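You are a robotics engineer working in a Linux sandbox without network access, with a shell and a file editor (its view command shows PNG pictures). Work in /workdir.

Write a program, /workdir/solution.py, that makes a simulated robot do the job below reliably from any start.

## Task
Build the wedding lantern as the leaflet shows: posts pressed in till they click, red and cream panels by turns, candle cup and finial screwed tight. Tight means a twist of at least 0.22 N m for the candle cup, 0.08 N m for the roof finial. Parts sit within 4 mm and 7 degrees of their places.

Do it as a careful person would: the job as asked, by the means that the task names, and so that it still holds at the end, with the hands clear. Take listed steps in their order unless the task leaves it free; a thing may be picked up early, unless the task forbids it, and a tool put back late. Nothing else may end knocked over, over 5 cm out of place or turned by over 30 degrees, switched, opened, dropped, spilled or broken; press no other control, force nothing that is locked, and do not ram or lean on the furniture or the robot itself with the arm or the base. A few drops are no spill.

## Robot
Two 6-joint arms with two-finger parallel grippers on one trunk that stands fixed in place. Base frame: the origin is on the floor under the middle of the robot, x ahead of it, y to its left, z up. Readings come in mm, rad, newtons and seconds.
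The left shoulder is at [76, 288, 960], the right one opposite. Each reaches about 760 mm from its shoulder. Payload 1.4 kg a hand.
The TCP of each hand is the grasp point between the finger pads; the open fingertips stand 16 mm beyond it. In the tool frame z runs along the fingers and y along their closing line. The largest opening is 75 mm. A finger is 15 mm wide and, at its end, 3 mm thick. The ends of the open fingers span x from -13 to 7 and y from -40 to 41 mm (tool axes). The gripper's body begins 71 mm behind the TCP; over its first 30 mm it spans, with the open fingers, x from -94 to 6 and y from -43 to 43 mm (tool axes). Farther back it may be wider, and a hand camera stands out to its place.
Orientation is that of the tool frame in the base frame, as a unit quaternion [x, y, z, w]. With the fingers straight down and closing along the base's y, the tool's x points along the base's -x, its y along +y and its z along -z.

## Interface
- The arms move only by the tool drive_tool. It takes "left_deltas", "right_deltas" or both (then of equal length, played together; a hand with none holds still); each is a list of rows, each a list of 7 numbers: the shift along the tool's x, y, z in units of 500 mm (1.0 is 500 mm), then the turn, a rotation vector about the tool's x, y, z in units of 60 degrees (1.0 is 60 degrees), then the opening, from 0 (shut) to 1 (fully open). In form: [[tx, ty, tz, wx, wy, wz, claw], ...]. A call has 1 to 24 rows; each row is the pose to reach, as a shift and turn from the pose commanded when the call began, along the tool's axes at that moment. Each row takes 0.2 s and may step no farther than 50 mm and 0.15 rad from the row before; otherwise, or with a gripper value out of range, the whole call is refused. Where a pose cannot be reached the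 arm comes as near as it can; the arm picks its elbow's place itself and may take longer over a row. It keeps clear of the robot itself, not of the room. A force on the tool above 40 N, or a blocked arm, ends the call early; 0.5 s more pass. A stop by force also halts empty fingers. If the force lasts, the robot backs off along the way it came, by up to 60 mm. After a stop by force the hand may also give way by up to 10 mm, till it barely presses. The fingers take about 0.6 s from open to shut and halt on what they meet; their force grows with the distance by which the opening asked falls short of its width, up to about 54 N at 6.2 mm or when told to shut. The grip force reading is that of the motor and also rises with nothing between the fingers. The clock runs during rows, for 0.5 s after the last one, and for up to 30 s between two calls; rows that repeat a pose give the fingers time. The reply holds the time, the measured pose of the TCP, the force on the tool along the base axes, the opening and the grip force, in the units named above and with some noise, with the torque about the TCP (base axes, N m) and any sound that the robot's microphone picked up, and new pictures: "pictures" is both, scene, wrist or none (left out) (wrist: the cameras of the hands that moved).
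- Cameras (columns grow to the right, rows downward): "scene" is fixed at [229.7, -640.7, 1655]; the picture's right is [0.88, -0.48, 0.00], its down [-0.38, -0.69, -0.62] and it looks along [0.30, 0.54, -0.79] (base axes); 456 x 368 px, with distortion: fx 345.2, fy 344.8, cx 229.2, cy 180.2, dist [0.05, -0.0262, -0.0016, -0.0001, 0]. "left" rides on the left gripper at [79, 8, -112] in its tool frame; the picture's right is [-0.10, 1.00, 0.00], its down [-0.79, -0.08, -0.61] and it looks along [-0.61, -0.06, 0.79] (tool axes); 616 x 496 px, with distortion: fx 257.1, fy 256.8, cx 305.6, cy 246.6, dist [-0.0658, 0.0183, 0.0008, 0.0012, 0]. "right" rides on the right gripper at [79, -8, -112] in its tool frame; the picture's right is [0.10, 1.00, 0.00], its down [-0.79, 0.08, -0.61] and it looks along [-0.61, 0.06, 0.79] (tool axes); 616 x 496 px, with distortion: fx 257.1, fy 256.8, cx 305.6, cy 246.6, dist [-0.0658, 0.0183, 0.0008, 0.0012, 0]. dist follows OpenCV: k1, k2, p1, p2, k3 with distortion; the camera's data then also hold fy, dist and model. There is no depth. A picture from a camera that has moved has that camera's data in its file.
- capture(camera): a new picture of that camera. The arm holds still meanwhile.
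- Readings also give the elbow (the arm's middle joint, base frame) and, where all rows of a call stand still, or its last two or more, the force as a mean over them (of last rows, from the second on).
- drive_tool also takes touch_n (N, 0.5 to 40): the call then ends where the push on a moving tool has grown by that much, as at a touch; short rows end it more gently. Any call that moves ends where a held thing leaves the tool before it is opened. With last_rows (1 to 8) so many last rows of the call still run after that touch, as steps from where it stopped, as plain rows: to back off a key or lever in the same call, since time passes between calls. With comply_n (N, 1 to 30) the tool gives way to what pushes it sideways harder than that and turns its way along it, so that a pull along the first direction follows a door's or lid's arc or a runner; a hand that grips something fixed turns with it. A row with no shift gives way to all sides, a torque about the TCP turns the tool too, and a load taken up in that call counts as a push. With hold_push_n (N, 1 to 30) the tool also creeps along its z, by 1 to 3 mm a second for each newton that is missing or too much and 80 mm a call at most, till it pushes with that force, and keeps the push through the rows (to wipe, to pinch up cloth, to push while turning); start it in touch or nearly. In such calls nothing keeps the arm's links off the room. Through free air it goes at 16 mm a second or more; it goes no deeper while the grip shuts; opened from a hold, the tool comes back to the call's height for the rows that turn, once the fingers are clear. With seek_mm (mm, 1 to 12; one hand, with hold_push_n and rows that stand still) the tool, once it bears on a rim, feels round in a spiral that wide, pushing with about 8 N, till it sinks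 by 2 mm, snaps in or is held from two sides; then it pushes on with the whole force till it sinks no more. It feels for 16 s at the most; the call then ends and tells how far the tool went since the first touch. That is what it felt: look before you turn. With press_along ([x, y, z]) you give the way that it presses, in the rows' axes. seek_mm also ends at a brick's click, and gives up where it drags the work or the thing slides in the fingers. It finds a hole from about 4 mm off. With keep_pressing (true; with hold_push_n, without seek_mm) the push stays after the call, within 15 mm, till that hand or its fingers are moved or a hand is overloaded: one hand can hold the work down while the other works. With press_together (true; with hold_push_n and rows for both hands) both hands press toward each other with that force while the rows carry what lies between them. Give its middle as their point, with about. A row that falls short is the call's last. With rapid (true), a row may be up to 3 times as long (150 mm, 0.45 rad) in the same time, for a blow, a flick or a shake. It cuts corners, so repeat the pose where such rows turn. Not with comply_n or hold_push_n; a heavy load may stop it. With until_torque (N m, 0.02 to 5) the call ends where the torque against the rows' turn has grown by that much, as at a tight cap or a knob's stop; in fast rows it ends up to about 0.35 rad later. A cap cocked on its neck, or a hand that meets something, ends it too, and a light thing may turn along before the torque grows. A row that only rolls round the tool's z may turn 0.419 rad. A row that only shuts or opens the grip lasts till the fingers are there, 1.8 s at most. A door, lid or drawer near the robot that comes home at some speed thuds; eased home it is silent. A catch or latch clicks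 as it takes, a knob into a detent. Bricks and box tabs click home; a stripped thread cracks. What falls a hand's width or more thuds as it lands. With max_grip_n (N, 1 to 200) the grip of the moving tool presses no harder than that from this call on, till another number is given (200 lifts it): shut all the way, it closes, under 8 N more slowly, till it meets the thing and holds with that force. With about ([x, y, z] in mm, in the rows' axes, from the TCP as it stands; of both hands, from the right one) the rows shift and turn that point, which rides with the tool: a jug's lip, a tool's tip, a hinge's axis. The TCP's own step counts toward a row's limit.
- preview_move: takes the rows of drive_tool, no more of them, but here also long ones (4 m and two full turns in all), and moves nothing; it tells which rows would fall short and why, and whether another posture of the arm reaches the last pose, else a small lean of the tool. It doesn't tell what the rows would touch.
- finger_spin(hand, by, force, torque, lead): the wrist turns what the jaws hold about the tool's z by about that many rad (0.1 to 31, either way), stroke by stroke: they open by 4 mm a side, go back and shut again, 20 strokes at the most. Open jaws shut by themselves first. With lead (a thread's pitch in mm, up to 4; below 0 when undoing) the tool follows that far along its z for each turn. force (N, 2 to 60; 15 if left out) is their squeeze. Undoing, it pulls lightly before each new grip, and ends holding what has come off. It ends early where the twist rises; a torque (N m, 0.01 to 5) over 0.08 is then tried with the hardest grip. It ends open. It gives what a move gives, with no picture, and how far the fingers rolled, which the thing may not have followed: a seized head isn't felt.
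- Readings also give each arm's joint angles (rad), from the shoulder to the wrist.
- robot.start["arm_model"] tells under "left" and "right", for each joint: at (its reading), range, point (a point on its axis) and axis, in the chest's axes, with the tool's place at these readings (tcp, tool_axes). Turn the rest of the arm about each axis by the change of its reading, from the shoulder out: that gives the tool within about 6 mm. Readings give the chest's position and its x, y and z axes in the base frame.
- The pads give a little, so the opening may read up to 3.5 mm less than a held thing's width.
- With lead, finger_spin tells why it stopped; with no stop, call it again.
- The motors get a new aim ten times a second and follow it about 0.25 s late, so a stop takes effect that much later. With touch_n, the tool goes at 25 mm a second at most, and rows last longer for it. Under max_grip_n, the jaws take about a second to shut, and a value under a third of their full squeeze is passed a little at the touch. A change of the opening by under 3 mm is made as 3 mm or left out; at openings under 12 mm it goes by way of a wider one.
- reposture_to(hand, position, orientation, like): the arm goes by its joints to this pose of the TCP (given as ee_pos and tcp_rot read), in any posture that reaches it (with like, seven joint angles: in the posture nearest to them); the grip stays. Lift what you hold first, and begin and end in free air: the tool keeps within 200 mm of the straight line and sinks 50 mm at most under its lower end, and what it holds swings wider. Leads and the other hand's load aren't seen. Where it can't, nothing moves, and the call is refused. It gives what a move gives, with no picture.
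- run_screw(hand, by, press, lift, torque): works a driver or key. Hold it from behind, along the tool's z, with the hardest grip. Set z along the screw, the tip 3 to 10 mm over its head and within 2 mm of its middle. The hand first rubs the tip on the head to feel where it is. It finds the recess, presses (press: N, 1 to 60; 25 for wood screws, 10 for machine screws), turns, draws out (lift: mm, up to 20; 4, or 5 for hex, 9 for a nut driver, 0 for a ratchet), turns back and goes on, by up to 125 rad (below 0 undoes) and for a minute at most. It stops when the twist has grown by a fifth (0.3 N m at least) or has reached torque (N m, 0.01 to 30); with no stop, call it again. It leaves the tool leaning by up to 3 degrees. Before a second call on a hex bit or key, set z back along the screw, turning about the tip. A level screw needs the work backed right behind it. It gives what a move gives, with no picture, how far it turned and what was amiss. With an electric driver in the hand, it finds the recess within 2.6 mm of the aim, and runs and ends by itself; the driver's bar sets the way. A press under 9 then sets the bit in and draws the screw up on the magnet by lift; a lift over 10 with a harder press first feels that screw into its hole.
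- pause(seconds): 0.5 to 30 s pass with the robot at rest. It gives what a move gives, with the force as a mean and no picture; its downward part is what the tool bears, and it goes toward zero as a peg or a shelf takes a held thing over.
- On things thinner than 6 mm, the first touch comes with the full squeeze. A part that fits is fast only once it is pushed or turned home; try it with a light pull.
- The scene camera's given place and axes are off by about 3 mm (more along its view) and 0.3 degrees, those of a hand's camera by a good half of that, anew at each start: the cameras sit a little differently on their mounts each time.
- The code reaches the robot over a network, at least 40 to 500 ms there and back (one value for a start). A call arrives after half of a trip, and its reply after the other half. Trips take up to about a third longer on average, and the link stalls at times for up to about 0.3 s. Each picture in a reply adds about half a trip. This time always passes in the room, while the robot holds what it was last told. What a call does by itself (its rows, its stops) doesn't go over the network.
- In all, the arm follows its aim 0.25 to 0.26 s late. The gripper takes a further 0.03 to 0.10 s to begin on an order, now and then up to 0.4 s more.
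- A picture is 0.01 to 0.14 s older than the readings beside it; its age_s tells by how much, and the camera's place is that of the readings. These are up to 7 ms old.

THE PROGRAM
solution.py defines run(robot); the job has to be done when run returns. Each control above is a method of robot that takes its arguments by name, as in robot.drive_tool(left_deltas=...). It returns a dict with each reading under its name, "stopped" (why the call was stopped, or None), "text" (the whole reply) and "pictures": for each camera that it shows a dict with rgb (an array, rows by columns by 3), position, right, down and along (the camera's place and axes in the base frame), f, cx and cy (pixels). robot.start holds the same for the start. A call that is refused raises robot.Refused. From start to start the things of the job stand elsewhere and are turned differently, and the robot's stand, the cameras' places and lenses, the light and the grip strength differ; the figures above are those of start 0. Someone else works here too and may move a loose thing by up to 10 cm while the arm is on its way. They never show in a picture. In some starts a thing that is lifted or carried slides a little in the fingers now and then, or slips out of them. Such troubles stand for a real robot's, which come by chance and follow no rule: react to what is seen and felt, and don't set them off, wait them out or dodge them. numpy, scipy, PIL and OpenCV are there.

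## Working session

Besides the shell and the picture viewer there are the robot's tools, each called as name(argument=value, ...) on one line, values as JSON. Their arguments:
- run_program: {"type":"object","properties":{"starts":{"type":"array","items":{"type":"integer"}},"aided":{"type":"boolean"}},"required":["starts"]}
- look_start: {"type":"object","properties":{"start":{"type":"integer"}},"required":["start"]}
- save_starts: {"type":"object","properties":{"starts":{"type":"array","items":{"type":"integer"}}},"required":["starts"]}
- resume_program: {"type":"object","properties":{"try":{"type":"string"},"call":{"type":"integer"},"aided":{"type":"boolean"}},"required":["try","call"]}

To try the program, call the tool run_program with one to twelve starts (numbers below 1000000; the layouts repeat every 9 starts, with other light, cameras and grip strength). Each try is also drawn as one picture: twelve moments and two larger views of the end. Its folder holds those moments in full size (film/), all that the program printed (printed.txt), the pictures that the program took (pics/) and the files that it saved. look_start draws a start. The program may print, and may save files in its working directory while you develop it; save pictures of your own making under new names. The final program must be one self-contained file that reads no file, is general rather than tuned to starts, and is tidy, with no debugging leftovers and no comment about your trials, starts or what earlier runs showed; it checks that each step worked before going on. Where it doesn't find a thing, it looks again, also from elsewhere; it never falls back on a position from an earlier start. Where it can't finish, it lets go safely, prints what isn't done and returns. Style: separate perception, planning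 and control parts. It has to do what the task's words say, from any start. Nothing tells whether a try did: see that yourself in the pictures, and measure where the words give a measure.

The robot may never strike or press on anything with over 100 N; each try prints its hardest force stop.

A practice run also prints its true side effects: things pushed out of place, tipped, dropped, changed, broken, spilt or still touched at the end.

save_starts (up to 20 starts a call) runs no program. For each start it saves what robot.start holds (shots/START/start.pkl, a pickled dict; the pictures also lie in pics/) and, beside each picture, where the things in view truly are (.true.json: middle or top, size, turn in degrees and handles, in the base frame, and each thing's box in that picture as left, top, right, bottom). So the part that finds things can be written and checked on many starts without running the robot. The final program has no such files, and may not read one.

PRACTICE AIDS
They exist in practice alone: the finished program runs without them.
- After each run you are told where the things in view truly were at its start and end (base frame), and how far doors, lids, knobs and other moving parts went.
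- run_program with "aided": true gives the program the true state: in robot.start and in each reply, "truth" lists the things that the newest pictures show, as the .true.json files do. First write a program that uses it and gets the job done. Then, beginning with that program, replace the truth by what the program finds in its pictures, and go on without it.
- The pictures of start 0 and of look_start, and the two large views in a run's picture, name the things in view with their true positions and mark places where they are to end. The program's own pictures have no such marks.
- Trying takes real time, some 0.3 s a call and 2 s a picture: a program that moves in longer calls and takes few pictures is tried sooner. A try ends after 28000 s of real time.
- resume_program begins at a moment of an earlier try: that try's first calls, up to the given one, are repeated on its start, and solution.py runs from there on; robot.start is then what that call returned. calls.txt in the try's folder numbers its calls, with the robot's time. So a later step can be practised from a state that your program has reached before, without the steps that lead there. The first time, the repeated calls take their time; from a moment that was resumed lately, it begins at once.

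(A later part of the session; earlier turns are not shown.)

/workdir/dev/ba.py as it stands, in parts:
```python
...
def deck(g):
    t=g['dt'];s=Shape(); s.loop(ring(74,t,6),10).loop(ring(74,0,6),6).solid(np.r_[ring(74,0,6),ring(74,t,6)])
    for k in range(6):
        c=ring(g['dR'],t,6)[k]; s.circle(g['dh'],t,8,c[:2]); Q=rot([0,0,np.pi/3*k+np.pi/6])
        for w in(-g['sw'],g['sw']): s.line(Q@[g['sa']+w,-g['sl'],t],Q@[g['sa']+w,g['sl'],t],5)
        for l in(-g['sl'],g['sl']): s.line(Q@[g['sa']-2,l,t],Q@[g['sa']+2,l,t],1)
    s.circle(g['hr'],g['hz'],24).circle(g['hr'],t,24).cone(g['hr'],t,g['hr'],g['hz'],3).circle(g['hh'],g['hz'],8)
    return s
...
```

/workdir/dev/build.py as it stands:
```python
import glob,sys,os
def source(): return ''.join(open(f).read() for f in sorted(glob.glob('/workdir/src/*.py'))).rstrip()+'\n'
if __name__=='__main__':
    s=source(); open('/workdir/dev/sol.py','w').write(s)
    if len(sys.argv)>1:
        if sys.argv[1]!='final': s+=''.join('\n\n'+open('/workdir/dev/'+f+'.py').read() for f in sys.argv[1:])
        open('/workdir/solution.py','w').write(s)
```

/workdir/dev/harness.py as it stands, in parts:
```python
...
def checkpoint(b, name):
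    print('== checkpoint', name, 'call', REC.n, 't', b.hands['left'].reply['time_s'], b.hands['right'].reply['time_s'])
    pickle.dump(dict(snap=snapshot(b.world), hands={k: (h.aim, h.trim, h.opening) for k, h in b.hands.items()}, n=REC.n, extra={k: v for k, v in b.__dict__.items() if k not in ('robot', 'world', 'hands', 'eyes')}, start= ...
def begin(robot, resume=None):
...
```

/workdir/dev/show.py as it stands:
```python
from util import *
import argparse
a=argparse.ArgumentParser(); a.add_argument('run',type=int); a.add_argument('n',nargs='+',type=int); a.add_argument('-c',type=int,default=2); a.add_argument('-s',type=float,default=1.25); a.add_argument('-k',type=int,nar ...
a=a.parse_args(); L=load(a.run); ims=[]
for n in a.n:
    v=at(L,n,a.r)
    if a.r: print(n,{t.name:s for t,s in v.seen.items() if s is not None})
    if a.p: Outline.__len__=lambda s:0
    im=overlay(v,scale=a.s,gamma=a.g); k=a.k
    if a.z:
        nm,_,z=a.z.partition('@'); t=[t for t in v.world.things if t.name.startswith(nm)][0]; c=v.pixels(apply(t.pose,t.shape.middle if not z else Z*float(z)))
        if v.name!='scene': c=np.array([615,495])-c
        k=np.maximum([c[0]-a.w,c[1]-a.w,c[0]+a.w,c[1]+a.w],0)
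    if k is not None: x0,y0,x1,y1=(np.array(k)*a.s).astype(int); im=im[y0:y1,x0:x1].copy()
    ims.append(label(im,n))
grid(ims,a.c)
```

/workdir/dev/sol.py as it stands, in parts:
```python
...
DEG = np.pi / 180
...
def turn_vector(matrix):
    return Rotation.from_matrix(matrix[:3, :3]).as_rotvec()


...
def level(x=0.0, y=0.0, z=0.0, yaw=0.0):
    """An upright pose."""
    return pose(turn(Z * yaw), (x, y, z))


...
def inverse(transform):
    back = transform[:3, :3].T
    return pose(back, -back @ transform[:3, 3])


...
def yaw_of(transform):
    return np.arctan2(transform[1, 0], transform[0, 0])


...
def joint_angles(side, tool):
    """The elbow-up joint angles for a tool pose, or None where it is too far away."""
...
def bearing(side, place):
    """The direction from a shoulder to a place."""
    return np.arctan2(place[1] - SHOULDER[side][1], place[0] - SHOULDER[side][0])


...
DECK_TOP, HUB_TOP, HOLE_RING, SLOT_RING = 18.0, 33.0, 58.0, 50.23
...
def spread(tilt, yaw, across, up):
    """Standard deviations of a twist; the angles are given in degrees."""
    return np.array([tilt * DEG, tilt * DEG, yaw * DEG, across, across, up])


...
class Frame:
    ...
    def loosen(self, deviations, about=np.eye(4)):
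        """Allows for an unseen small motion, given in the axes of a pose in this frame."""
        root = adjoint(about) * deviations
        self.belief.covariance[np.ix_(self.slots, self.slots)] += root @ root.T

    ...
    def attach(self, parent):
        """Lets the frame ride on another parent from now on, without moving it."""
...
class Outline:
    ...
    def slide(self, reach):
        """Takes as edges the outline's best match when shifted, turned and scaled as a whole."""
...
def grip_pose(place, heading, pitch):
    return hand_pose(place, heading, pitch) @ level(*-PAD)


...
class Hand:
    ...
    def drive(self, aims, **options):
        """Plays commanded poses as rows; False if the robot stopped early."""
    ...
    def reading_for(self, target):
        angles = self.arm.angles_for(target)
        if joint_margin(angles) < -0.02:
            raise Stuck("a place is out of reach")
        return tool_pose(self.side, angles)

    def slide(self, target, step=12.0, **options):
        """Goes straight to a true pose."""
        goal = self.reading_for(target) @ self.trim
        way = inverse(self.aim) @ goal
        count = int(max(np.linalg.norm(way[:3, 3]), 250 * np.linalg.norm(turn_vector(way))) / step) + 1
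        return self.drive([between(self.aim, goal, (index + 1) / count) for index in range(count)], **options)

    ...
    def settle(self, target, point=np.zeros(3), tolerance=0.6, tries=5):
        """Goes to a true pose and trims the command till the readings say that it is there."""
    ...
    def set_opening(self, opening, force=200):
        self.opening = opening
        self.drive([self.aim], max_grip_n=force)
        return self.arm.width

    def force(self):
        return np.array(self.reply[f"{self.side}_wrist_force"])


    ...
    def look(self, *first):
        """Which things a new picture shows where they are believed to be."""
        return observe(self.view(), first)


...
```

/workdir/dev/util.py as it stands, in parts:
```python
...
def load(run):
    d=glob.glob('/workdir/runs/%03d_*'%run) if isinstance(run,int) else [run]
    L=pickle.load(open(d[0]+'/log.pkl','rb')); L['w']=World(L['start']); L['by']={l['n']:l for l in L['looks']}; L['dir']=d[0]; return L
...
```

resume_program(try="008_start0", call=86, aided=true)

```text
start 0: the program ran to its end; ended at 223 s after 81 calls; force stops 0; side effects: lant cup is still touched; picture: runs/009_start0/film.png
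truly, at the start (base frame, mm): lantern deck middle [533.0, 154.0, 756.0], turned -98.0 degrees; battery candle middle [460.0, -56.0, 768.0], turned -119.0 degrees; wedding panel middle [477.0, -225.0, 803.0], turned -90.0 degrees; blossom panel middle [476.0, -387.0, 803.0], turned -90.0 degrees; wedding panel middle [477.0, -279.0, 803.0], turned -90.0 degrees; blossom panel middle [476.0, -441.0, 803.0], turned -90.0 degrees; wedding panel middle [476.0, -333.0, 803.0], turned -90.0 degrees; blossom panel middle [475.0, -495.0, 803.0], turned -90.0 degrees; lantern crown middle [661.0, 361.0, 748.0], turned -98.0 degrees; lantern roof middle [696.0, 180.0, 772.0], turned -96.0 degrees; candle cup middle [493.0, 36.0, 754.0], turned -108.0 degrees; lantern post middle [548.0, -226.0, 818.0], turned -90.0 degrees; lantern post middle [548.0, -280.0, 818.0], turned -90.0 degrees; lantern post middle [547.0, -334.0, 818.0], turned -90.0 degrees; lantern post middle [547.0, -388.0, 818.0], turned -90.0 degrees; lantern post middle [547.0, -442.0, 818.0], turned -90.0 degrees
truly, at the end (base frame, mm): lantern deck middle [600.0, -67.0, 786.0], turned -93.0 degrees; battery candle middle [460.0, -56.0, 768.0], turned -119.0 degrees; wedding panel middle [477.0, -225.0, 803.0], turned -90.0 degrees; blossom panel middle [476.0, -387.0, 803.0], turned -90.0 degrees; wedding panel middle [477.0, -279.0, 803.0], turned -90.0 degrees; blossom panel middle [476.0, -441.0, 803.0], turned -90.0 degrees; wedding panel middle [476.0, -333.0, 803.0], turned -90.0 degrees; blossom panel middle [475.0, -495.0, 803.0], turned -90.0 degrees; lantern crown middle [661.0, 361.0, 748.0], turned -98.0 degrees; lantern roof middle [696.0, 180.0, 772.0], turned -96.0 degrees; candle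 cup middle [600.0, -67.0, 820.0], turned -79.0 degrees; lantern post middle [548.0, -226.0, 818.0], turned -90.0 degrees; lantern post middle [548.0, -280.0, 818.0], turned -90.0 degrees; lantern post middle [547.0, -334.0, 818.0], turned -90.0 degrees; lantern post middle [547.0, -388.0, 818.0], turned -90.0 degrees; lantern post middle [547.0, -442.0, 818.0], turned -90.0 degrees
0.11, -0.12, 0.1] [-0.3 -2.0 3.0 | -0.3 -0.1 -73.3]
  look #116 right deck True n208 a0.93 d[ 1.1 -2.3  0.8] candle cup True n99 a0.92 d[-0.2 -0.   1.9] seen 3 missed ['foot'] 0.3s
   seen [-0.4 0.6 4.2 | 0.0 0.3 -73.2] deck yaw 27.8 [590.1 -68.2 770.2]
4 F [-6.4 -2.2  1.8] M [-0.18, 0.03, 0.06] [-1.5 -0.5 3.2 | -0.0 0.2 -73.2]
  look #122 right deck True n208 a0.97 d[ 0.8 -1.2  0.4] candle cup True n99 a0.93 d[0.8 0.4 1.4] seen 3 missed ['foot'] 0.3s
   seen [-0.7 0.9 4.1 | -0.1 0.5 -73.0] deck yaw 27.8 [590.2 -68.2 770.2]
5 F [-7.7 -4.1  1.7] M [-0.06, 0.09, 0.13] [-1.4 0.4 2.6 | -0.0 0.2 -73.3]
  look #128 right deck True n206 a0.95 d[ 0.3 -0.5 -0.1] candle cup True n99 a0.97 d[0.4 0.4 1.4] seen 3 missed ['foot'] 0.3s
   seen [-1.0 1.1 4.1 | -0.1 0.5 -73.1] deck yaw 27.8 [590.2 -68.3 770.2]
6 F [-1.2 -1.1 -0.2] M [-0.04, 0.09, 0.07] [-1.1 0.2 3.3 | -0.1 0.1 -73.5]
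  look #134 right deck True n208 a0.95 d[ 0.3 -0.5  0.1] candle cup True n99 a0.97 d[0.5 0.3 0.5] seen 3 missed ['foot'] 0.3s
   seen [-0.5 0.8 3.7 | 0.0 0.2 -73.4] deck yaw 27.8 [590.2 -68.3 770.2]
7 F [-6.9 -3.1  0.9] M [-0.08, 0.21, 0.09] [-1.0 0.2 2.7 | -0.0 0.3 -73.2]
  look #140 right deck True n207 a0.95 d[ 0.3 -0.6  0. ] candle cup True n99 a0.97 d[0.2 0.1 0.9] seen 3 missed ['foot'] 0.3s
   seen [-0.8 0.9 3.6 | -0.0 0.4 -73.1] deck yaw 27.8 [590.3 -68.3 770.2]
8 F [-5.7 -3.2  0. ] M [-0.25, 0.29, 0.06] [-0.3 -0.4 2.4 | -0.1 0.0 -73.2]
  look #146 right deck True n207 a0.96 d[ 0.2 -0.  -0.1] candle cup True n99 a0.97 d[-0.6  1.   0.7] seen 3 missed ['foot'] 0.3s
   seen [-0.6 0.8 3.3 | -0.0 0.3 -73.1] deck yaw 27.8 [590.3 -68.4 770.2]
9 F [-4.7 -3.5  1. ] M [-0.13, 0.35, 0.1] [-1.4 1.0 2.2 | -0.3 0.2 -73.3]
  look #152 right deck True n206 a0.98 d[-0.2  0.5  0.4] candle cup True n99 a0.94 d[0.4 0.6 1.3] seen 3 missed ['foot'] 0.3s
   seen [-0.8 0.9 3.1 | -0.1 0.3 -73.3] deck yaw 27.8 [590.4 -68.5 770.2]
10 F [-6.2 -3.6 -0.7] M [-0.09, -0.06, 0.03] [-1.5 0.5 1.2 | -0.2 0.1 -73.4]
  look #158 right deck True n205 a0.94 d[ 0.1 -0.2  0.2] candle cup True n99 a0.94 d[0.8 0.5 1.9] seen 3 missed ['foot'] 0.3s
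   seen [-0.6 0.8 2.9 | -0.0 0.4 -73.4] deck yaw 27.8 [590.4 -68.5 770.2]
11 F [-6.9 -3.9  0.2] M [-0.09, -0.1, 0.06] [-1.8 0.1 1.3 | -0.3 0.3 -73.7]
  look #164 right deck True n206 a0.94 d[ 0.7 -1.1 -0.3] candle cup True n99 a0.96 d[1.4 0.2 1.1] seen 3 missed ['foot'] 0.3s
   seen [-0.6 0.8 2.7 | 0.0 0.3 -73.5] deck yaw 27.8 [590.5 -68.6 770.2]
== checkpoint screw call 167 t 0.0 223.2
```

```bash
cd /workdir; head -32 runs/009*/printed.txt | cut -c1-190; cd dev; python3 - <<'EOF'
from util import *
L=load(9)
for l in L['looks']: print(l['n'],[(t['centre'],t['yaw'],t['tilt'],t['foot_top_z']) for t in l['truth'] if t['name']=='candle cup'])
EOF
python3 show.py 9 88 92 164 -z deck@30 -w 60 -s 4 -c 3
```

```text
pitch 30.139971725879143
30 [-45] [45]
35 [-50] [30]
40 [-60] [30]
45 [-60] [15]
50 [-65] [65]
  look #89 right deck True n205 a0.95 d[2.8 1.1 1.6] candle cup True n83 a0.97 d[-0.1 -0.2 -0.3] seen 4 missed ['foot'] 0.3s
   seen [-3.3 0.5 9.5 | -1.0 1.8 -14.4] deck yaw 27.8 [590.  -68.4 770.2]
  look #92 right deck True n226 a0.98 d[-0.4 -0.4 -0.5] candle cup True n83 a1.00 d[-0.1 -0.1 -0. ] seen 4 missed ['foot'] 0.3s
   seen [0.9 0.1 13.3 | -0.1 0.0 -13.9] deck yaw 27.8 [590.  -68.3 770.2]
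[5.8 2.1 4.4]
  look #94 right deck True n213 a0.95 d[-1.3  0.8 -0.7] candle cup True n83 a0.96 d[ 0.1 -0.  -0.1] seen 5 missed [] 0.3s
   seen [-0.6 0.6 5.2 | -0.1 0.2 -13.8] deck yaw 27.8 [589.9 -68.3 770.2]
0 F [-8.5 -4.9 -0.4] M [0.13, -0.22, 0.07] [-1.7 -1.4 5.1 | -0.4 -0.0 -73.7]
  look #97 right deck True n212 a0.94 d[-0.4 -2.7 -0. ] candle cup True n99 a0.95 d[-0.2  0.  -0.2] seen 3 missed ['foot'] 0.3s
   seen [-0.4 0.8 4.9 | -0.0 0.2 -73.4] deck yaw 27.8 [589.8 -68.1 770.2]
1 F [-6.6 -3.8  0.7] M [-0.14, -0.01, 0.08] [-0.8 -1.2 4.5 | -0.1 -0.3 -73.2]
  look #104 right deck True n209 a0.91 d[ 1.2 -1.   0.7] candle cup True n99 a0.99 d[0.5 1.  0.9] seen 3 missed ['foot'] 0.3s
   seen [-0.5 0.8 4.7 | -0.1 0.5 -73.1] deck yaw 27.8 [589.9 -68.  770.2]
2 F [3.  1.7 4. ] M [-0.1, 0.18, 0.1] [-0.6 -0.9 5.0 | -0.2 -0.4 -73.6]
  look #110 right deck True n209 a0.94 d[ 1.1 -1.2  0.5] candle cup True n99 a0.98 d[0.4 0.3 0. ] seen 3 missed ['foot'] 0.3s
   seen [-0.5 0.8 4.6 | -0.0 0.4 -73.5] deck yaw 27.8 [590.  -68.  770.2]
3 F [-8.7 -4.6  2.3] M [-0.11, -0.12, 0.1] [-0.3 -2.0 3.0 | -0.3 -0.1 -73.3]
  look #116 right deck True n208 a0.93 d[ 1.1 -2.3  0.8] candle cup True n99 a0.92 d[-0.2 -0.   1.9] seen 3 missed ['foot'] 0.3s
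   seen [-0.4 0.6 4.2 | 0.0 0.3 -73.2] deck yaw 27.8 [590.1 -68.2 770.2]
4 F [-6.4 -2.2  1.8] M [-0.18, 0.03, 0.06] [-1.5 -0.5 3.2 | -0.0 0.2 -73.2]
  look #122 right deck True n208 a0.97 d[ 0.8 -1.2  0.4] candle cup True n99 a0.93 d[0.8 0.4 1.4] seen 3 missed ['foot'] 0.3s
   seen [-0.7 0.9 4.1 | -0.1 0.5 -73.0] deck yaw 27.8 [590.2 -68.2 770.2]
5 F [-7.7 -4.1  1.7] M [-0.06, 0.09, 0.13] [-1.4 0.4 2.6 | -0.0 0.2 -73.3]
  look #128 right deck True n206 a0.95 d[ 0.3 -0.5 -0.1] candle cup True n99 a0.97 d[0.4 0.4 1.4] seen 3 missed ['foot'] 0.3s
   seen [-1.0 1.1 4.1 | -0.1 0.5 -73.1] deck yaw 27.8 [590.2 -68.3 770.2]
6 F [-1.2 -1.1 -0.2] M [-0.04, 0.09, 0.07] [-1.1 0.2 3.3 | -0.1 0.1 -73.5]
89 [([597.0, -68.0, 827.0], -94.0, 2, [811.0, 842.0])]
92 [([601.0, -66.0, 830.0], -93.0, 0, [816.0, 845.0])]
94 [([600.0, -67.0, 822.0], -94.0, 0, [808.0, 837.0])]
97 [([600.0, -67.0, 822.0], -154.0, 0, [808.0, 837.0])]
104 [([600.0, -67.0, 822.0], 149.0, 0, [808.0, 837.0])]
110 [([600.0, -67.0, 822.0], 90.0, 0, [807.0, 836.0])]
116 [([600.0, -67.0, 822.0], 31.0, 0, [807.0, 836.0])]
122 [([600.0, -67.0, 821.0], -27.0, 0, [807.0, 836.0])]
128 [([600.0, -67.0, 821.0], -85.0, 0, [807.0, 836.0])]
134 [([600.0, -67.0, 821.0], -144.0, 0, [807.0, 836.0])]
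140 [([600.0, -67.0, 821.0], 158.0, 0, [806.0, 835.0])]
146 [([600.0, -67.0, 821.0], 99.0, 0, [806.0, 835.0])]
152 [([600.0, -67.0, 820.0], 40.0, 0, [806.0, 835.0])]
158 [([600.0, -67.0, 820.0], -19.0, 0, [806.0, 835.0])]
164 [([600.0, -67.0, 820.0], -79.0, 0, [806.0, 835.0])]Traceback (most recent call last):
  File "/workdir/dev/show.py", line 6, in <module>
    v=at(L,n,a.r)
  File "/workdir/dev/util.py", line 46, in at
    l=L['by'][n]; w=L['w']; restore(w,l['snap']); w.belief.covariance=w.belief.covariance.astype(float); v=View(w,l['name'],l['pic'])
      ~~~~~~~^^^
KeyError: 88
```

```bash
cd /workdir/dev; cat > x.py <<'EOF'
def script(robot):
    b = begin(robot, (9, 'screw')); w = b.world; h = b.hands['right']
    cs = lambda: w.deck.pose @ level(0, 0, HUB_TOP)
    B = bearing('right', w.deck.place); up = 2.7
    def tl(a, dz=0): return grip_pose(w.cup.place * [1, 1, 0] + Z * (cs()[2, 3] + up + 21 + dz), B + a * DEG, 30 * DEG)
    w.cup.attach(w.deck); a0 = 30
    for k in range(10):
        h.drive([h.reading_for(tl(a, -1)) @ h.trim for a in range(a0 - 7, -45, -7)]); print('M', h.reply['right_moment'], h.force())
        h.set_opening(52); a0 = 40
        h.drive([h.reading_for(tl(a)) @ h.trim for a in range(-37, 41, 7)])
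        w.cup.loosen(spread(.1, 0, .1, .4)); w.deck.loosen(spread(0, 1, .2, 0)); h.look(w.deck, w.cup); up = (inverse(cs()) @ w.cup.pose)[2, 3]; print(k, 'up %.2f yaw %.2f' % (up, yaw_of(w.deck.pose) / DEG))
        h.settle(tl(40), tolerance=1, tries=2); h.set_opening(0)
        if up < 0.5: break
    checkpoint(b, 'near')
    for k in range(4):
        for a in range(30, -45, -10):
            h.slide(tl(a)); h.drive([h.aim] * 3); lag = turn_vector(h.arm.reading @ inverse(h.aim)) / DEG
            print(a, 'M', h.reply['right_moment'], 'F', h.force(), 'lag', lag, 'q', (h.arm.angles - joint_angles('right', h.aim)) / DEG)
        h.set_opening(52)
        h.drive([h.reading_for(tl(a)) @ h.trim for a in range(-37, 41, 7)])
        w.cup.loosen(spread(.1, 0, .1, .4)); w.deck.loosen(spread(0, 20, 1, 0)); h.look(w.deck, w.cup); up = (inverse(cs()) @ w.cup.pose)[2, 3]; print(k, 'up %.2f yaw %.2f' % (up, yaw_of(w.deck.pose) / DEG), [(t['centre'], t['yaw']) for t in h.reply['truth'] if t['name'] in ('lantern deck', 'candle cup')])
        h.settle(tl(40), tolerance=1, tries=2); h.set_opening(0)
EOF
python3 build.py harness x
```

```text
(no output)
```

resume_program(try="009_start0", call=167, aided=true)

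```text
start 0: the program ran to its end; ended at 435 s after 146 calls; force stops 0; side effects: lant cup is still touched; picture: runs/010_start0/film.png
truly, at the start (base frame, mm): lantern deck middle [533.0, 154.0, 756.0], turned -98.0 degrees; battery candle middle [460.0, -56.0, 768.0], turned -119.0 degrees; wedding panel middle [477.0, -225.0, 803.0], turned -90.0 degrees; blossom panel middle [476.0, -387.0, 803.0], turned -90.0 degrees; wedding panel middle [477.0, -279.0, 803.0], turned -90.0 degrees; blossom panel middle [476.0, -441.0, 803.0], turned -90.0 degrees; wedding panel middle [476.0, -333.0, 803.0], turned -90.0 degrees; blossom panel middle [475.0, -495.0, 803.0], turned -90.0 degrees; lantern crown middle [661.0, 361.0, 748.0], turned -98.0 degrees; lantern roof middle [696.0, 180.0, 772.0], turned -96.0 degrees; candle cup middle [493.0, 36.0, 754.0], turned -108.0 degrees; lantern post middle [548.0, -226.0, 818.0], turned -90.0 degrees; lantern post middle [548.0, -280.0, 818.0], turned -90.0 degrees; lantern post middle [547.0, -334.0, 818.0], turned -90.0 degrees; lantern post middle [547.0, -388.0, 818.0], turned -90.0 degrees; lantern post middle [547.0, -442.0, 818.0], turned -90.0 degrees
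truly, at the end (base frame, mm): lantern deck middle [580.0, -45.0, 786.0], turned 135.0 degrees; battery candle middle [460.0, -56.0, 768.0], turned -119.0 degrees; wedding panel middle [477.0, -225.0, 803.0], turned -90.0 degrees; blossom panel middle [476.0, -387.0, 803.0], turned -90.0 degrees; wedding panel middle [477.0, -279.0, 803.0], turned -90.0 degrees; blossom panel middle [476.0, -441.0, 803.0], turned -90.0 degrees; wedding panel middle [476.0, -333.0, 803.0], turned -90.0 degrees; blossom panel middle [475.0, -495.0, 803.0], turned -90.0 degrees; lantern crown middle [661.0, 361.0, 748.0], turned -98.0 degrees; lantern roof middle [696.0, 180.0, 772.0], turned -96.0 degrees; candle cup middle [581.0, -45.0, 817.0], turned 99.0 degrees; lantern post middle [548.0, -226.0, 818.0], turned -90.0 degrees; lantern post middle [548.0, -280.0, 818.0], turned -90.0 degrees; lantern post middle [547.0, -334.0, 818.0], turned -90.0 degrees; lantern post middle [547.0, -388.0, 818.0], turned -90.0 degrees; lantern post middle [547.0, -442.0, 818.0], turned -90.0 degrees
.7] lag [-3.7  6.7  1.1] q [ 0.1 -0.4  0.3  7.6 -0.2 -1.1]
-30 M [-0.06, -0.01, 0.02] F [-4.1  1.   7.3] lag [-3.5  6.7  1.5] q [ 0.1 -0.7  1.1  6.8 -0.6 -1.4]
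-40 M [-0.03, 0.04, -0.01] F [-8.8 -4.2  3. ] lag [-3.4  6.3  1.4] q [ 0.  -0.6  0.9  6.3 -0.4 -1.4]
  look #266 right deck False n186 a0.16 d[-7.8  8.   1. ] candle cup True n52 a0.96 d[-8.2  7.9  1.6] seen 3 missed ['deck', 'foot'] 0.3s
1 up 1.12 yaw 33.75 [([590.0, -61.0, 786.0], -123.0), ([590.0, -61.0, 817.0], -146.0)]
30 M [-0.02, -0.12, 0.57] F [4.8 2.2 2.1] lag [ 1.2 -1.9  4.3] q [ 0.2 -0.  -0.  -1.1 -2.5 -3.5]
20 M [-0.24, -0.31, 0.39] F [2.9 3.3 3.7] lag [ 1.1 -1.7  4. ] q [ 0.2 -0.1  0.2 -1.4 -2.4 -3.1]
10 M [-0.24, -0.33, 0.29] F [-5.4 -0.4  0.6] lag [ 0.7 -1.1  3.7] q [ 0.1  0.  -0.2 -0.7 -2.2 -2.8]
0 M [-0.18, -0.03, 0.53] F [3.1 2.8 1.6] lag [ 0.3 -1.6  4.2] q [ 0.1 -0.1 -0.  -1.4 -2.1 -3.5]
-10 M [-0.09, 0.04, 0.66] F [3.1 0.9 2.1] lag [-0.1 -1.4  4.1] q [ 0.1 -0.1  0.2 -1.5 -1.8 -3.7]
-20 M [-0.14, 0.04, 0.56] F [-4.2 -2.7  0.4] lag [-0.2 -1.3  4. ] q [ 0.1 -0.2  0.2 -1.8 -1.6 -3.7]
-30 M [-0.2, 0.11, 0.54] F [-4.  -3.2 -0.1] lag [-0.3 -1.   3.7] q [ 0.1 -0.3  0.5 -1.9 -1.3 -3.6]
-40 M [-0.1, 0.14, 0.55] F [-2.5 -2.3  1.2] lag [-0.5 -0.5  3.7] q [ 0.1 -0.1 -0.3 -1.1 -1.2 -3.7]
  look #288 right deck False n191 a0.24 d[ 1.5 10.3 -0.3] candle cup True n97 a0.78 d[ 1.4 10.7 -0.4] seen 3 missed ['deck', 'foot'] 0.3s
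2 up 1.00 yaw 10.81 [([593.0, -52.0, 786.0], -171.0), ([593.0, -52.0, 817.0], 157.0)]
30 M [0.04, 0.16, 0.26] F [-1.2 -1.6 -0.6] lag [ 1.2 -2.2  2.2] q [ 0.   0.3 -0.7 -1.6 -1.3 -1.8]
20 M [0.06, -0.02, 0.57] F [6.8 1.3 2.2] lag [ 0.5 -2.6  3.5] q [ 0.  -0.3  0.5 -2.2 -1.4 -3.2]
10 M [-0.08, 0.05, 0.62] F [3.7 0.1 1.4] lag [-0.3 -2.   4.4] q [ 0.   0.  -0.2 -1.1 -1.5 -4.3]
0 M [-0.14, 0.22, 0.66] F [ 2.3 -0.6  4.2] lag [-0.4 -1.2  3.9] q [-0.  -0.1 -0.1 -0.7 -1.4 -3.8]
-10 M [0.0, 0.11, 0.61] F [-5.7 -4.3  2.8] lag [-0.7 -0.5  3.9] q [ 0.1 -0.2 -0.1 -0.2 -1.4 -3.7]
-20 M [-0.04, 0.02, 0.6] F [-6.1 -3.6  1.4] lag [-0.7  0.   4. ] q [-0.  -0.2 -0.1 -0.  -1.6 -3.8]
-30 M [-0.15, 0.19, 0.63] F [1.5 1.4 4.7] lag [-0.7  0.3  4.6] q [-0.  -0.5  0.5 -0.5 -1.8 -4.4]
-40 M [-0.01, 0.02, 0.56] F [-5.7 -3.4  2. ] lag [-0.8  0.   3.6] q [ 0.  -0.2 -0.4 -0.2 -0.9 -3.7]
  look #310 right deck True n189 a0.84 d[-8.9  9.4 -0.5] candle cup True n98 a0.97 d[-8.3  9.1 -1.1] seen 3 missed ['foot', 'candle'] 0.3s
3 up 0.35 yaw 13.95 [([580.0, -45.0, 786.0], 135.0), ([581.0, -45.0, 817.0], 99.0)]
```

```bash
cd /workdir && ls . src dev runs && wc -l src/*.py && cat src/a_geometry.py src/b_shapes.py
```

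```text
.:
dev
pics
runs
shots
solution.py
src
start0
view

dev:
ba.pkl
ba.py
base.py
boxfit.py
build.py
cams3.pkl
dv.py
e1.py
e2.py
e3.py
ed.py
edge.py
geo.py
harness.py
ik.py
kin.py
masks.pkl
sheet.py
show.py
sol.py
t.py
t2.py
t3.py
t4.py
t5.py
t6.py
t7.py
t8.py
util.py
x.py

runs:
002_start0
003_start0
004_start0
005_start0
006_start0
007_start0
008_start0
009_start0
010_start0

src:
a_geometry.py
b_shapes.py
c_belief.py
d_vision.py
e_planning.py
f_control.py
g_job.py
  171 src/a_geometry.py
  236 src/b_shapes.py
  270 src/c_belief.py
  324 src/d_vision.py
  168 src/e_planning.py
  104 src/f_control.py
   82 src/g_job.py
 1355 total
"""Builds the wedding lantern: deck, candle cup, candle, posts, panels, crown, roof and finial.

The readings of the arms are off by degrees, so one Kalman filter holds the errors of the
arms and cameras together with the poses of all parts, and every picture refines it by fitting
the parts' edges. Units are mm, rad and N. Poses are 4 x 4 matrices; twists are (turn, shift).
"""
import functools
import itertools
import math

import cv2
import numpy as np
from scipy.linalg import block_diag
from scipy.sparse.csgraph import dijkstra
from scipy.spatial import ConvexHull
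from scipy.spatial.transform import Rotation

# ======================================================================================
# Geometry
# ======================================================================================

DEG = np.pi / 180
X, Y, Z = np.eye(3)


def turn(vector):
    """The rotation matrix of a rotation vector."""
    return cv2.Rodrigues(np.asarray(vector, float))[0]


def turn_vector(matrix):
    return Rotation.from_matrix(matrix[:3, :3]).as_rotvec()


def pose(rotation=np.eye(3), place=(0, 0, 0)):
    result = np.eye(4)
    result[:3, :3], result[:3, 3] = rotation, place
    return result


def level(x=0.0, y=0.0, z=0.0, yaw=0.0):
    """An upright pose."""
    return pose(turn(Z * yaw), (x, y, z))


def shifted(start, shift):
    return pose(start[:3, :3], start[:3, 3] + shift)


def inverse(transform):
    back = transform[:3, :3].T
    return pose(back, -back @ transform[:3, 3])


def apply(transform, points):
    return np.asarray(points, float) @ transform[:3, :3].T + transform[:3, 3]


def adjoint(transform):
    """Carries a twist from the axes of a pose to those of its parent."""
    rotation = transform[:3, :3]
    result = np.zeros((6, 6))
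    result[:3, :3] = result[3:, 3:] = rotation
    result[3:, :3] = np.cross(transform[:3, 3], rotation.T).T
    return result


def between(first, second, share):
    """The pose at a share of the straight way from one pose to another."""
    rotation = turn(turn_vector(first)) @ turn(turn_vector(inverse(first) @ second) * share)
    return pose(rotation, first[:3, 3] + (second - first)[:3, 3] * share)


def unit(vectors):
    return vectors / np.maximum(np.linalg.norm(vectors, axis=-1, keepdims=True), 1e-12)


def wrap(angle, period=2 * np.pi):
    return (angle + period / 2) % period - period / 2


def yaw_of(transform):
    return np.arctan2(transform[1, 0], transform[0, 0])


def tilt_of(transform):
    return np.arccos(np.clip(transform[2, 2], -1, 1))


def ring(radius, z, count=20):
    angles = np.arange(count) * 2 * np.pi / count
    return np.c_[radius * np.cos(angles), radius * np.sin(angles), np.full(count, float(z))]


def box(xs, ys, zs):
    return np.array(list(itertools.product(xs, ys, zs)), float)


# ======================================================================================
# Arm kinematics
# ======================================================================================

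SIDES = ("left", "right")
SHOULDER = {"left": np.array([60.0, 300, 960]), "right": np.array([60.0, -300, 960])}
MIRROR = {"left": -1, "right": 1}
JOINT_LOW = np.array([-2.583, -1.536, 0.45, -1.536, 0.035, -2.059])
JOINT_HIGH = np.array([3.019, 2.059, 3.054, 1.536, 3.107, 2.059])
SHOULDER_STEP, UPPER_ARM, FOREARM, WRIST_STEP = 20.0, 264.0, (245.0, 60.0), 74.0
TCP_FROM_WRIST = np.array([44.0, 0, 166.3])
TOOL_IN_FLANGE = turn(Y * np.pi / 2)
FULL_OPENING = 75.0


def joint_frames(side, angles):
    """The frames of the six joints and of the tool, and the joints' axes."""
    mirror = MIRROR[side]
    chain = ((SHOULDER[side], Z * mirror, 0), (X * SHOULDER_STEP, Y, 0),
             (Z * UPPER_ARM, Y, np.pi / 2), ((FOREARM[0], 0, FOREARM[1]), Y, 0),
             (X * WRIST_STEP, -Z * mirror, np.pi / 2), ((0, 0, 0), X * mirror, 0))
    frame, frames, axes = np.eye(4), [], []
    for (step, axis, zero), angle in zip(chain, angles):
        frame = frame @ pose(turn(axis * (angle - zero)), step)
        frames.append(frame)
        axes.append(frame[:3, :3] @ axis)
    frames.append(frame @ pose(TOOL_IN_FLANGE, TOOL_IN_FLANGE @ TCP_FROM_WRIST))
    return np.array(frames), np.array(axes)


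def tool_pose(side, angles):
    return joint_frames(side, angles)[0][-1]


def joint_angles(side, tool):
    """The elbow-up joint angles for a tool pose, or None where it is too far away."""
    mirror = MIRROR[side]
    wrist = apply(tool, -TCP_FROM_WRIST) - SHOULDER[side]
    azimuth = np.arctan2(wrist[1], wrist[0])
    flange = turn(-Z * azimuth) @ tool[:3, :3] @ TOOL_IN_FLANGE.T
    dip = np.arctan2(-flange[2, 0], flange[0, 0])
    swing = np.arcsin(np.clip(flange[1, 0], -1, 1))
    rest = (turn(Y * dip) @ turn(Z * swing)).T @ flange
    out = np.hypot(wrist[0], wrist[1]) - SHOULDER_STEP - WRIST_STEP * np.cos(dip)
    up = wrist[2] + WRIST_STEP * np.sin(dip)
    forearm = np.hypot(*FOREARM)
    cosine = (out ** 2 + up ** 2 - UPPER_ARM ** 2 - forearm ** 2) / (2 * UPPER_ARM * forearm)
    if abs(cosine) > 1:
        return None
    bend = np.arccos(cosine)
    lean = np.arctan2(out, up) - np.arctan2(forearm * np.sin(bend), UPPER_ARM + forearm * cosine)
    elbow = bend + np.arctan2(FOREARM[1], FOREARM[0])
    return np.array([mirror * azimuth, lean, elbow, dip - lean - elbow + np.pi / 2,
                     np.pi / 2 - mirror * swing, mirror * np.arctan2(rest[2, 1], rest[1, 1])])


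def joint_margin(angles):
    """How far the nearest joint is from its limit."""
    if angles is None:
        return -1.0
    return min((angles - JOINT_LOW).min(), (JOINT_HIGH - angles).min())


def hand_pose(place, heading, pitch):
    """A tool pose with a level closing line and the fingers pitched from down toward a heading."""
    return pose(turn(Z * heading) @ turn(Y * (np.pi - pitch)), place)


def bearing(side, place):
    """The direction from a shoulder to a place."""
    return np.arctan2(place[1] - SHOULDER[side][1], place[0] - SHOULDER[side][0])


# ======================================================================================
# Shapes of the parts and of the robot
# ======================================================================================

TABLE_Z = 740.0
FOOT_TOP, STUD_TOP = 30.0, 71.0
DECK_TOP, HUB_TOP, HOLE_RING, SLOT_RING = 18.0, 33.0, 58.0, 50.23
CUP_TOP, CUP_FLOOR = 29.0, 17.0
POST_FOOT, POST_SHOULDER, POST_TOP = 12.0, 117.0, 128.0
PANEL_TOP, SLOT_DEPTH = 116.0, 12.0
CROWN_TOP = 16.0
ROOF_HUB_TOP, ROOF_STUD_TOP = 55.5, 64.0
RACK_TOP = 26.0


class Shape:
    """What a thing looks like (edges, outlines of cones, coloured spots) and the room it takes."""

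    def __init__(self, period=0.0):
        self.period = period            # the turn after which it looks the same; 0 if round
        self.edges, self.cones, self.spots, self.solids = [], [], [], []
        self.cloud, self.middle, self.radius = np.zeros((0, 3)), np.zeros(3), 0.0

    def line(self, start, end, count, dark=False, faint=False):
        """A straight edge. Dark: its left side, seen from above, is the darker. Faint: it may not show."""
        start, end = np.array(start, float), np.array(end, float)
        for share in np.arange(1, count + 1) / (count + 1):
            self.edges.append(np.r_[start + share * (end - start), unit(end - start), dark, faint])
        return self

    def loop(self, corners, count, **kind):
        for start, end in zip(corners, np.roll(corners, -1, 0)):
            self.line(start, end, count, **kind)
        return self

    def circle(self, radius, z, count, middle=(0, 0), dark=False, faint=False):
        for x, y, _ in ring(1, 0, count):
            self.edges.append([middle[0] + radius * x, middle[1] + radius * y, z, -y, x, 0, dark, faint])
        return self

    def cone(self, low_radius, low, high_radius, high, count):
        self.cones.append((low_radius, low, high_radius, high, count))
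        sides = 12 if max(low_radius, high_radius) < 8 else 24
        return self.solid(np.r_[ring(low_radius, low, sides), ring(high_radius, high, sides)])

    def solid(self, corners):
        """A convex body, kept as its planes and as points along its ridges."""
        corners = np.array(corners, float)
        hull = ConvexHull(corners)
        self.solids.append(np.unique(np.round(hull.equations, 5), axis=0))
        points = [corners]
        for face, (triangle, others) in enumerate(zip(hull.simplices, hull.neighbors)):
            for corner, other in enumerate(others):
                if other > face and hull.equations[face, :3] @ hull.equations[other, :3] < 0.999:
                    start, end = corners[np.delete(triangle, corner)]
                    points.append(np.linspace(start, end, int(np.linalg.norm(end - start) / 8) + 2))
        cloud = np.vstack([self.cloud] + points)
        self.cloud = cloud[np.unique(np.round(cloud / 3), axis=0, return_index=True)[1]]
        self.middle = (cloud.min(0) + cloud.max(0)) / 2
        self.radius = np.linalg.norm(cloud - self.middle, axis=1).max()
        return self

    def paint(self, colour, points):
        """Spots that show a colour from wherever the thing is seen."""
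        self.spots.append((colour, np.array(points, float).reshape(-1, 3)))
        return self

    def outline(self, eye):
        """Rows of point, direction, dark and faint for the edges as seen from a place."""
        rows = list(self.edges)
        for low_radius, low, high_radius, high, count in self.cones:
            slope = (high_radius - low_radius) / (high - low)
            cosine = (low_radius + slope * (eye[2] - low)) / max(np.hypot(eye[0], eye[1]), 1e-6)
            for sign in (-1, 1) if abs(cosine) < 1 else ():
                angle = np.arctan2(eye[1], eye[0]) + sign * np.arccos(cosine)
                outward = np.array([np.cos(angle), np.sin(angle), 0])
                start, end = outward * low_radius + Z * low, outward * high_radius + Z * high
                rows += Shape().line(start, end, count).edges
        return np.array(rows)

    def hides(self, eye, points, grown, spare):
        """Which points lie behind this shape, grown a little, by more than a spare distance."""
        lengths = np.linalg.norm(points - eye, axis=1)
        rays = (points - eye) / lengths[:, None]
        hidden = np.zeros(len(points), bool)
        near = np.linalg.norm(np.cross(rays, self.middle - eye), axis=1) < self.radius + grown
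        for planes in self.solids if near.any() else ():
            slopes = rays[near] @ planes[:, :3].T
            cuts = (grown - planes[:, :3] @ eye - planes[:, 3]) / np.where(slopes, slopes, 1e-9)
            enters = np.where(slopes < 0, cuts, 0).max(1)
            leaves = np.where(slopes >= 0, cuts, np.inf).min(1)
            hidden[near] |= (enters < leaves) & (enters < lengths[near] - spare)
        return hidden

    def distance(self, points, limit):
        """The least distance of the points from this shape, up to a limit; below 0 inside it."""
        points = points[np.linalg.norm(points - self.middle, axis=1) < self.radius + limit]
        if not len(points):
            return limit
        return min([limit] + [(points @ planes[:, :3].T + planes[:, 3]).max(1).min()
                              for planes in self.solids])


def foot_shape():
    shape = Shape().circle(69, 4, 48).circle(69, 0, 48)
    shape.solid(np.r_[ring(68.8, 0, 48), ring(68.8, 4, 48), ring(28, 12, 48)])
    shape.circle(34, FOOT_TOP, 32, faint=True).cone(23, 21, 34, FOOT_TOP, 0).cone(28, 12, 23, 21, 0)
    shape.cone(3.9, FOOT_TOP, 3.9, STUD_TOP, 8).circle(3.9, STUD_TOP, 8).circle(3.9, FOOT_TOP, 8)
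    shape.paint("grey", ring(60, 5, 12)).paint("grey", ring(22, FOOT_TOP, 6))
    return shape.paint("brass", [Z * 45, Z * 60]).paint("table", ring(84, 0, 12))


def deck_shape():
    shape = Shape(np.pi / 3).loop(ring(74, DECK_TOP, 6), 10).loop(ring(74, 0, 6), 8)
    shape.solid(np.r_[ring(74, 0, 6), ring(74, DECK_TOP, 6)])
    for index, hole in enumerate(ring(HOLE_RING, 0, 6)):
        shape.circle(4.4, DECK_TOP, 8, hole, dark=True)
        slot = apply(slot_pose(index), box((-2.8, 2.8), (-20.5, 20.5), [SLOT_DEPTH]))
        shape.line(slot[2], slot[3], 6, dark=True).line(slot[1], slot[0], 6, dark=True)
    shape.circle(16.2, HUB_TOP, 24).circle(16.2, DECK_TOP, 24).circle(4.4, HUB_TOP, 8, dark=True)
    shape.cone(16.2, DECK_TOP, 16.2, HUB_TOP, 3)
    shape.paint("dark wood", ring(58, DECK_TOP, 12)).paint("dark wood", ring(38, DECK_TOP, 6))
    return shape.paint("brass", ring(10, HUB_TOP, 6)).paint("table", ring(92, 0, 12))


def hole_pose(index):
    """Where a post sits in the deck."""
    return level(yaw=index * np.pi / 3) @ level(HOLE_RING, 0, DECK_TOP - POST_FOOT)


def slot_pose(index):
    """Where a panel sits in the deck; its x points outward."""
    return level(yaw=(index + 0.5) * np.pi / 3) @ level(SLOT_RING, 0, DECK_TOP - SLOT_DEPTH)


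def cup_shape():
    shape = Shape().circle(20, CUP_TOP, 32).circle(16.2, CUP_TOP, 32, faint=True).circle(18.7, 12, 32, faint=True)
    shape.cone(19.8, 17, 20, CUP_TOP, 4).cone(18.7, 12, 19.8, 17, 1).circle(11.7, 0, 20).cone(11.7, 0, 11.7, 12, 2)
    shape.paint("brass", ring(15, 26, 8)).paint("brass", Z * 18)
    return shape.paint("table", ring(36, 14, 8))


def candle_shape():
    shape = Shape().circle(15.5, 0, 24).circle(15.5, 39, 24).cone(15.5, 0, 15.5, 39, 6)
    shape.cone(4, 44, 0.8, 57, 2)
    shape.paint("white", np.r_[ring(9, 10, 4), ring(9, 24, 4)])
    return shape.paint("table", ring(40, 15, 8))


def finial_shape():
    shape = Shape().circle(12, 0, 24).circle(12, 15, 24, faint=True).cone(12, 0, 12, 15, 5)
    shape.cone(12, 15, 4, 20, 0).cone(4, 20, 7, 26, 0).cone(7, 26, 5.6, 30, 1).cone(5.6, 30, 0.5, 35.5, 2)
    shape.paint("brass", ring(7, 9, 6)).paint("brass", Z * 22)
    return shape.paint("table", ring(24, 6, 8))


def post_shape():
    shape = Shape().cone(6.1, POST_FOOT, 6.1, POST_SHOULDER, 16)
    shape.circle(6.1, POST_FOOT, 12).circle(6.1, POST_SHOULDER, 12)
    shape.cone(3.3, POST_SHOULDER, 2.9, 123, 1).cone(2.9, 123, 0.9, POST_TOP, 1).circle(0.8, POST_TOP, 6)
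    shape.cone(1.3, 0, 3.6, POST_FOOT, 2)
    return shape.paint("dark wood", np.outer(np.linspace(25, 105, 6), Z))


def panel_shape(colour):
    corners = box((-2.5, 2.5), (-20, 20), (0, PANEL_TOP))
    shape = Shape(np.pi).solid(corners).loop(corners[[1, 5, 7, 3]], 3).loop(corners[[0, 4, 6, 2]], 3)
    for low in (0, 2, 4, 6):
        shape.line(corners[low], corners[low + 1], 12)
    return shape.paint(colour, box([0], (-10, 10), (35, 55, 80, 100)))


def crown_shape():
    outer, inner = ring(74, 0, 6), ring(46, 0, 6)
    shape = Shape(np.pi / 3).loop(outer, 8).loop(outer + Z * CROWN_TOP, 10)
    shape.loop(inner, 5).loop(inner + Z * CROWN_TOP, 8)
    for index, hole in enumerate(ring(HOLE_RING, 0, 6)):
        shape.circle(4.3, CROWN_TOP, 8, hole, dark=True)
        wall = np.r_[outer[[index - 1, index]], inner[[index - 1, index]]]
        shape.solid(np.r_[wall, wall + Z * CROWN_TOP])
    shape.paint("dark wood", ring(56, 12, 12)).paint("table", ring(14, 8, 5))
    return shape.paint("table", ring(92, 0, 12))


def roof_shape():
    rim, eaves, waist, neck = ring(84, 9, 6), ring(84, 12.5, 6), ring(46, 22, 6), ring(15, 40, 6)
    shape = Shape(np.pi / 3).loop(eaves, 10).solid(np.r_[rim, eaves, waist]).solid(np.r_[waist, neck])
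    shape.circle(13, ROOF_HUB_TOP, 20).circle(13, 40, 20).cone(13, 40, 13, ROOF_HUB_TOP, 4)
    shape.cone(3.3, ROOF_HUB_TOP, 3.3, ROOF_STUD_TOP, 2).circle(3.3, ROOF_STUD_TOP, 8)
    shape.solid(np.r_[ring(44, 0, 6), ring(44, 9, 6)])
    shape.paint("red", ring(62, 17, 13)).paint("red", ring(38, 26, 7))
    return shape.paint("brass", ring(5, 50, 3)).paint("table", ring(98, 4, 12))


def rack_shape():
    corners = box((-155, 155), (-60, 60), (0, RACK_TOP))
    shape = Shape(2 * np.pi).solid(corners).loop(corners[[1, 5, 7, 3]], 14).loop(corners[[0, 4, 6, 2]], 10)
    for low in (0, 2, 4, 6):
        shape.line(corners[low], corners[low + 1], 2)
    shape.paint("light wood", box(np.linspace(-148, 148, 9), (-53, 10, 54), [RACK_TOP]))
    shape.paint("table", box(np.linspace(-140, 140, 5), (-85, 85), [10]))
    shape.paint("table", box((-180, 180), (-40, 0, 40), [10]))
    for index in range(6):
        shape.paint("dark wood", apply(post_in_rack(index), [Z * 90]))
        shape.paint("red" if index < 3 else "white", apply(panel_in_rack(index), [Z * 95]))
    return shape


def post_in_rack(index):
    return level(54 * index - 135, 44, RACK_TOP - POST_FOOT)


def panel_in_rack(index):
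    return level(54 * index - 135, -27, 5)


@functools.cache
def gripper_shape(width):
    """The fingers at an opening, the gripper's body and its camera, in the tool frame."""
    shape = Shape()
    finger = np.array([[5, 0, 16], [-5, 0, 16], [5, 3, 16], [-5, 3, 16], [-20, 0, 0], [8, 8, -5],
                       [7, 0, -66], [7, 23, -60], [-42, 0, -42], [-42, 12, -42]], float)
    root = box((-44, 7), (0, 22), (-78, -60))
    for sign in (-1, 1):
        for part in (finger, root):
            shape.solid((part + Y * width / 2) * [1, sign, 1])
    shape.solid(box((-94, 6), (-44, 44), (-101, -71)))
    return shape.solid(np.r_[ring(34, -101, 12), ring(34, -190, 12)] - X * TCP_FROM_WRIST[0])


CAMERA_SHAPE = Shape().solid(box((68, 108), (-28, 28), (-142, -106))).solid(box((-10, 80), (-14, 14), (-160, -130)))
LINK_SHAPES = {1: Shape().solid(box((-42, 42), (-42, 42), (-40, UPPER_ARM + 40))),
               2: Shape().solid(box((-40, FOREARM[0] + 35), (-40, 40), (-10, FOREARM[1] + 40))),
               3: Shape().solid(box((-35, WRIST_STEP + 38), (-45, 45), (-45, 75)))}
```

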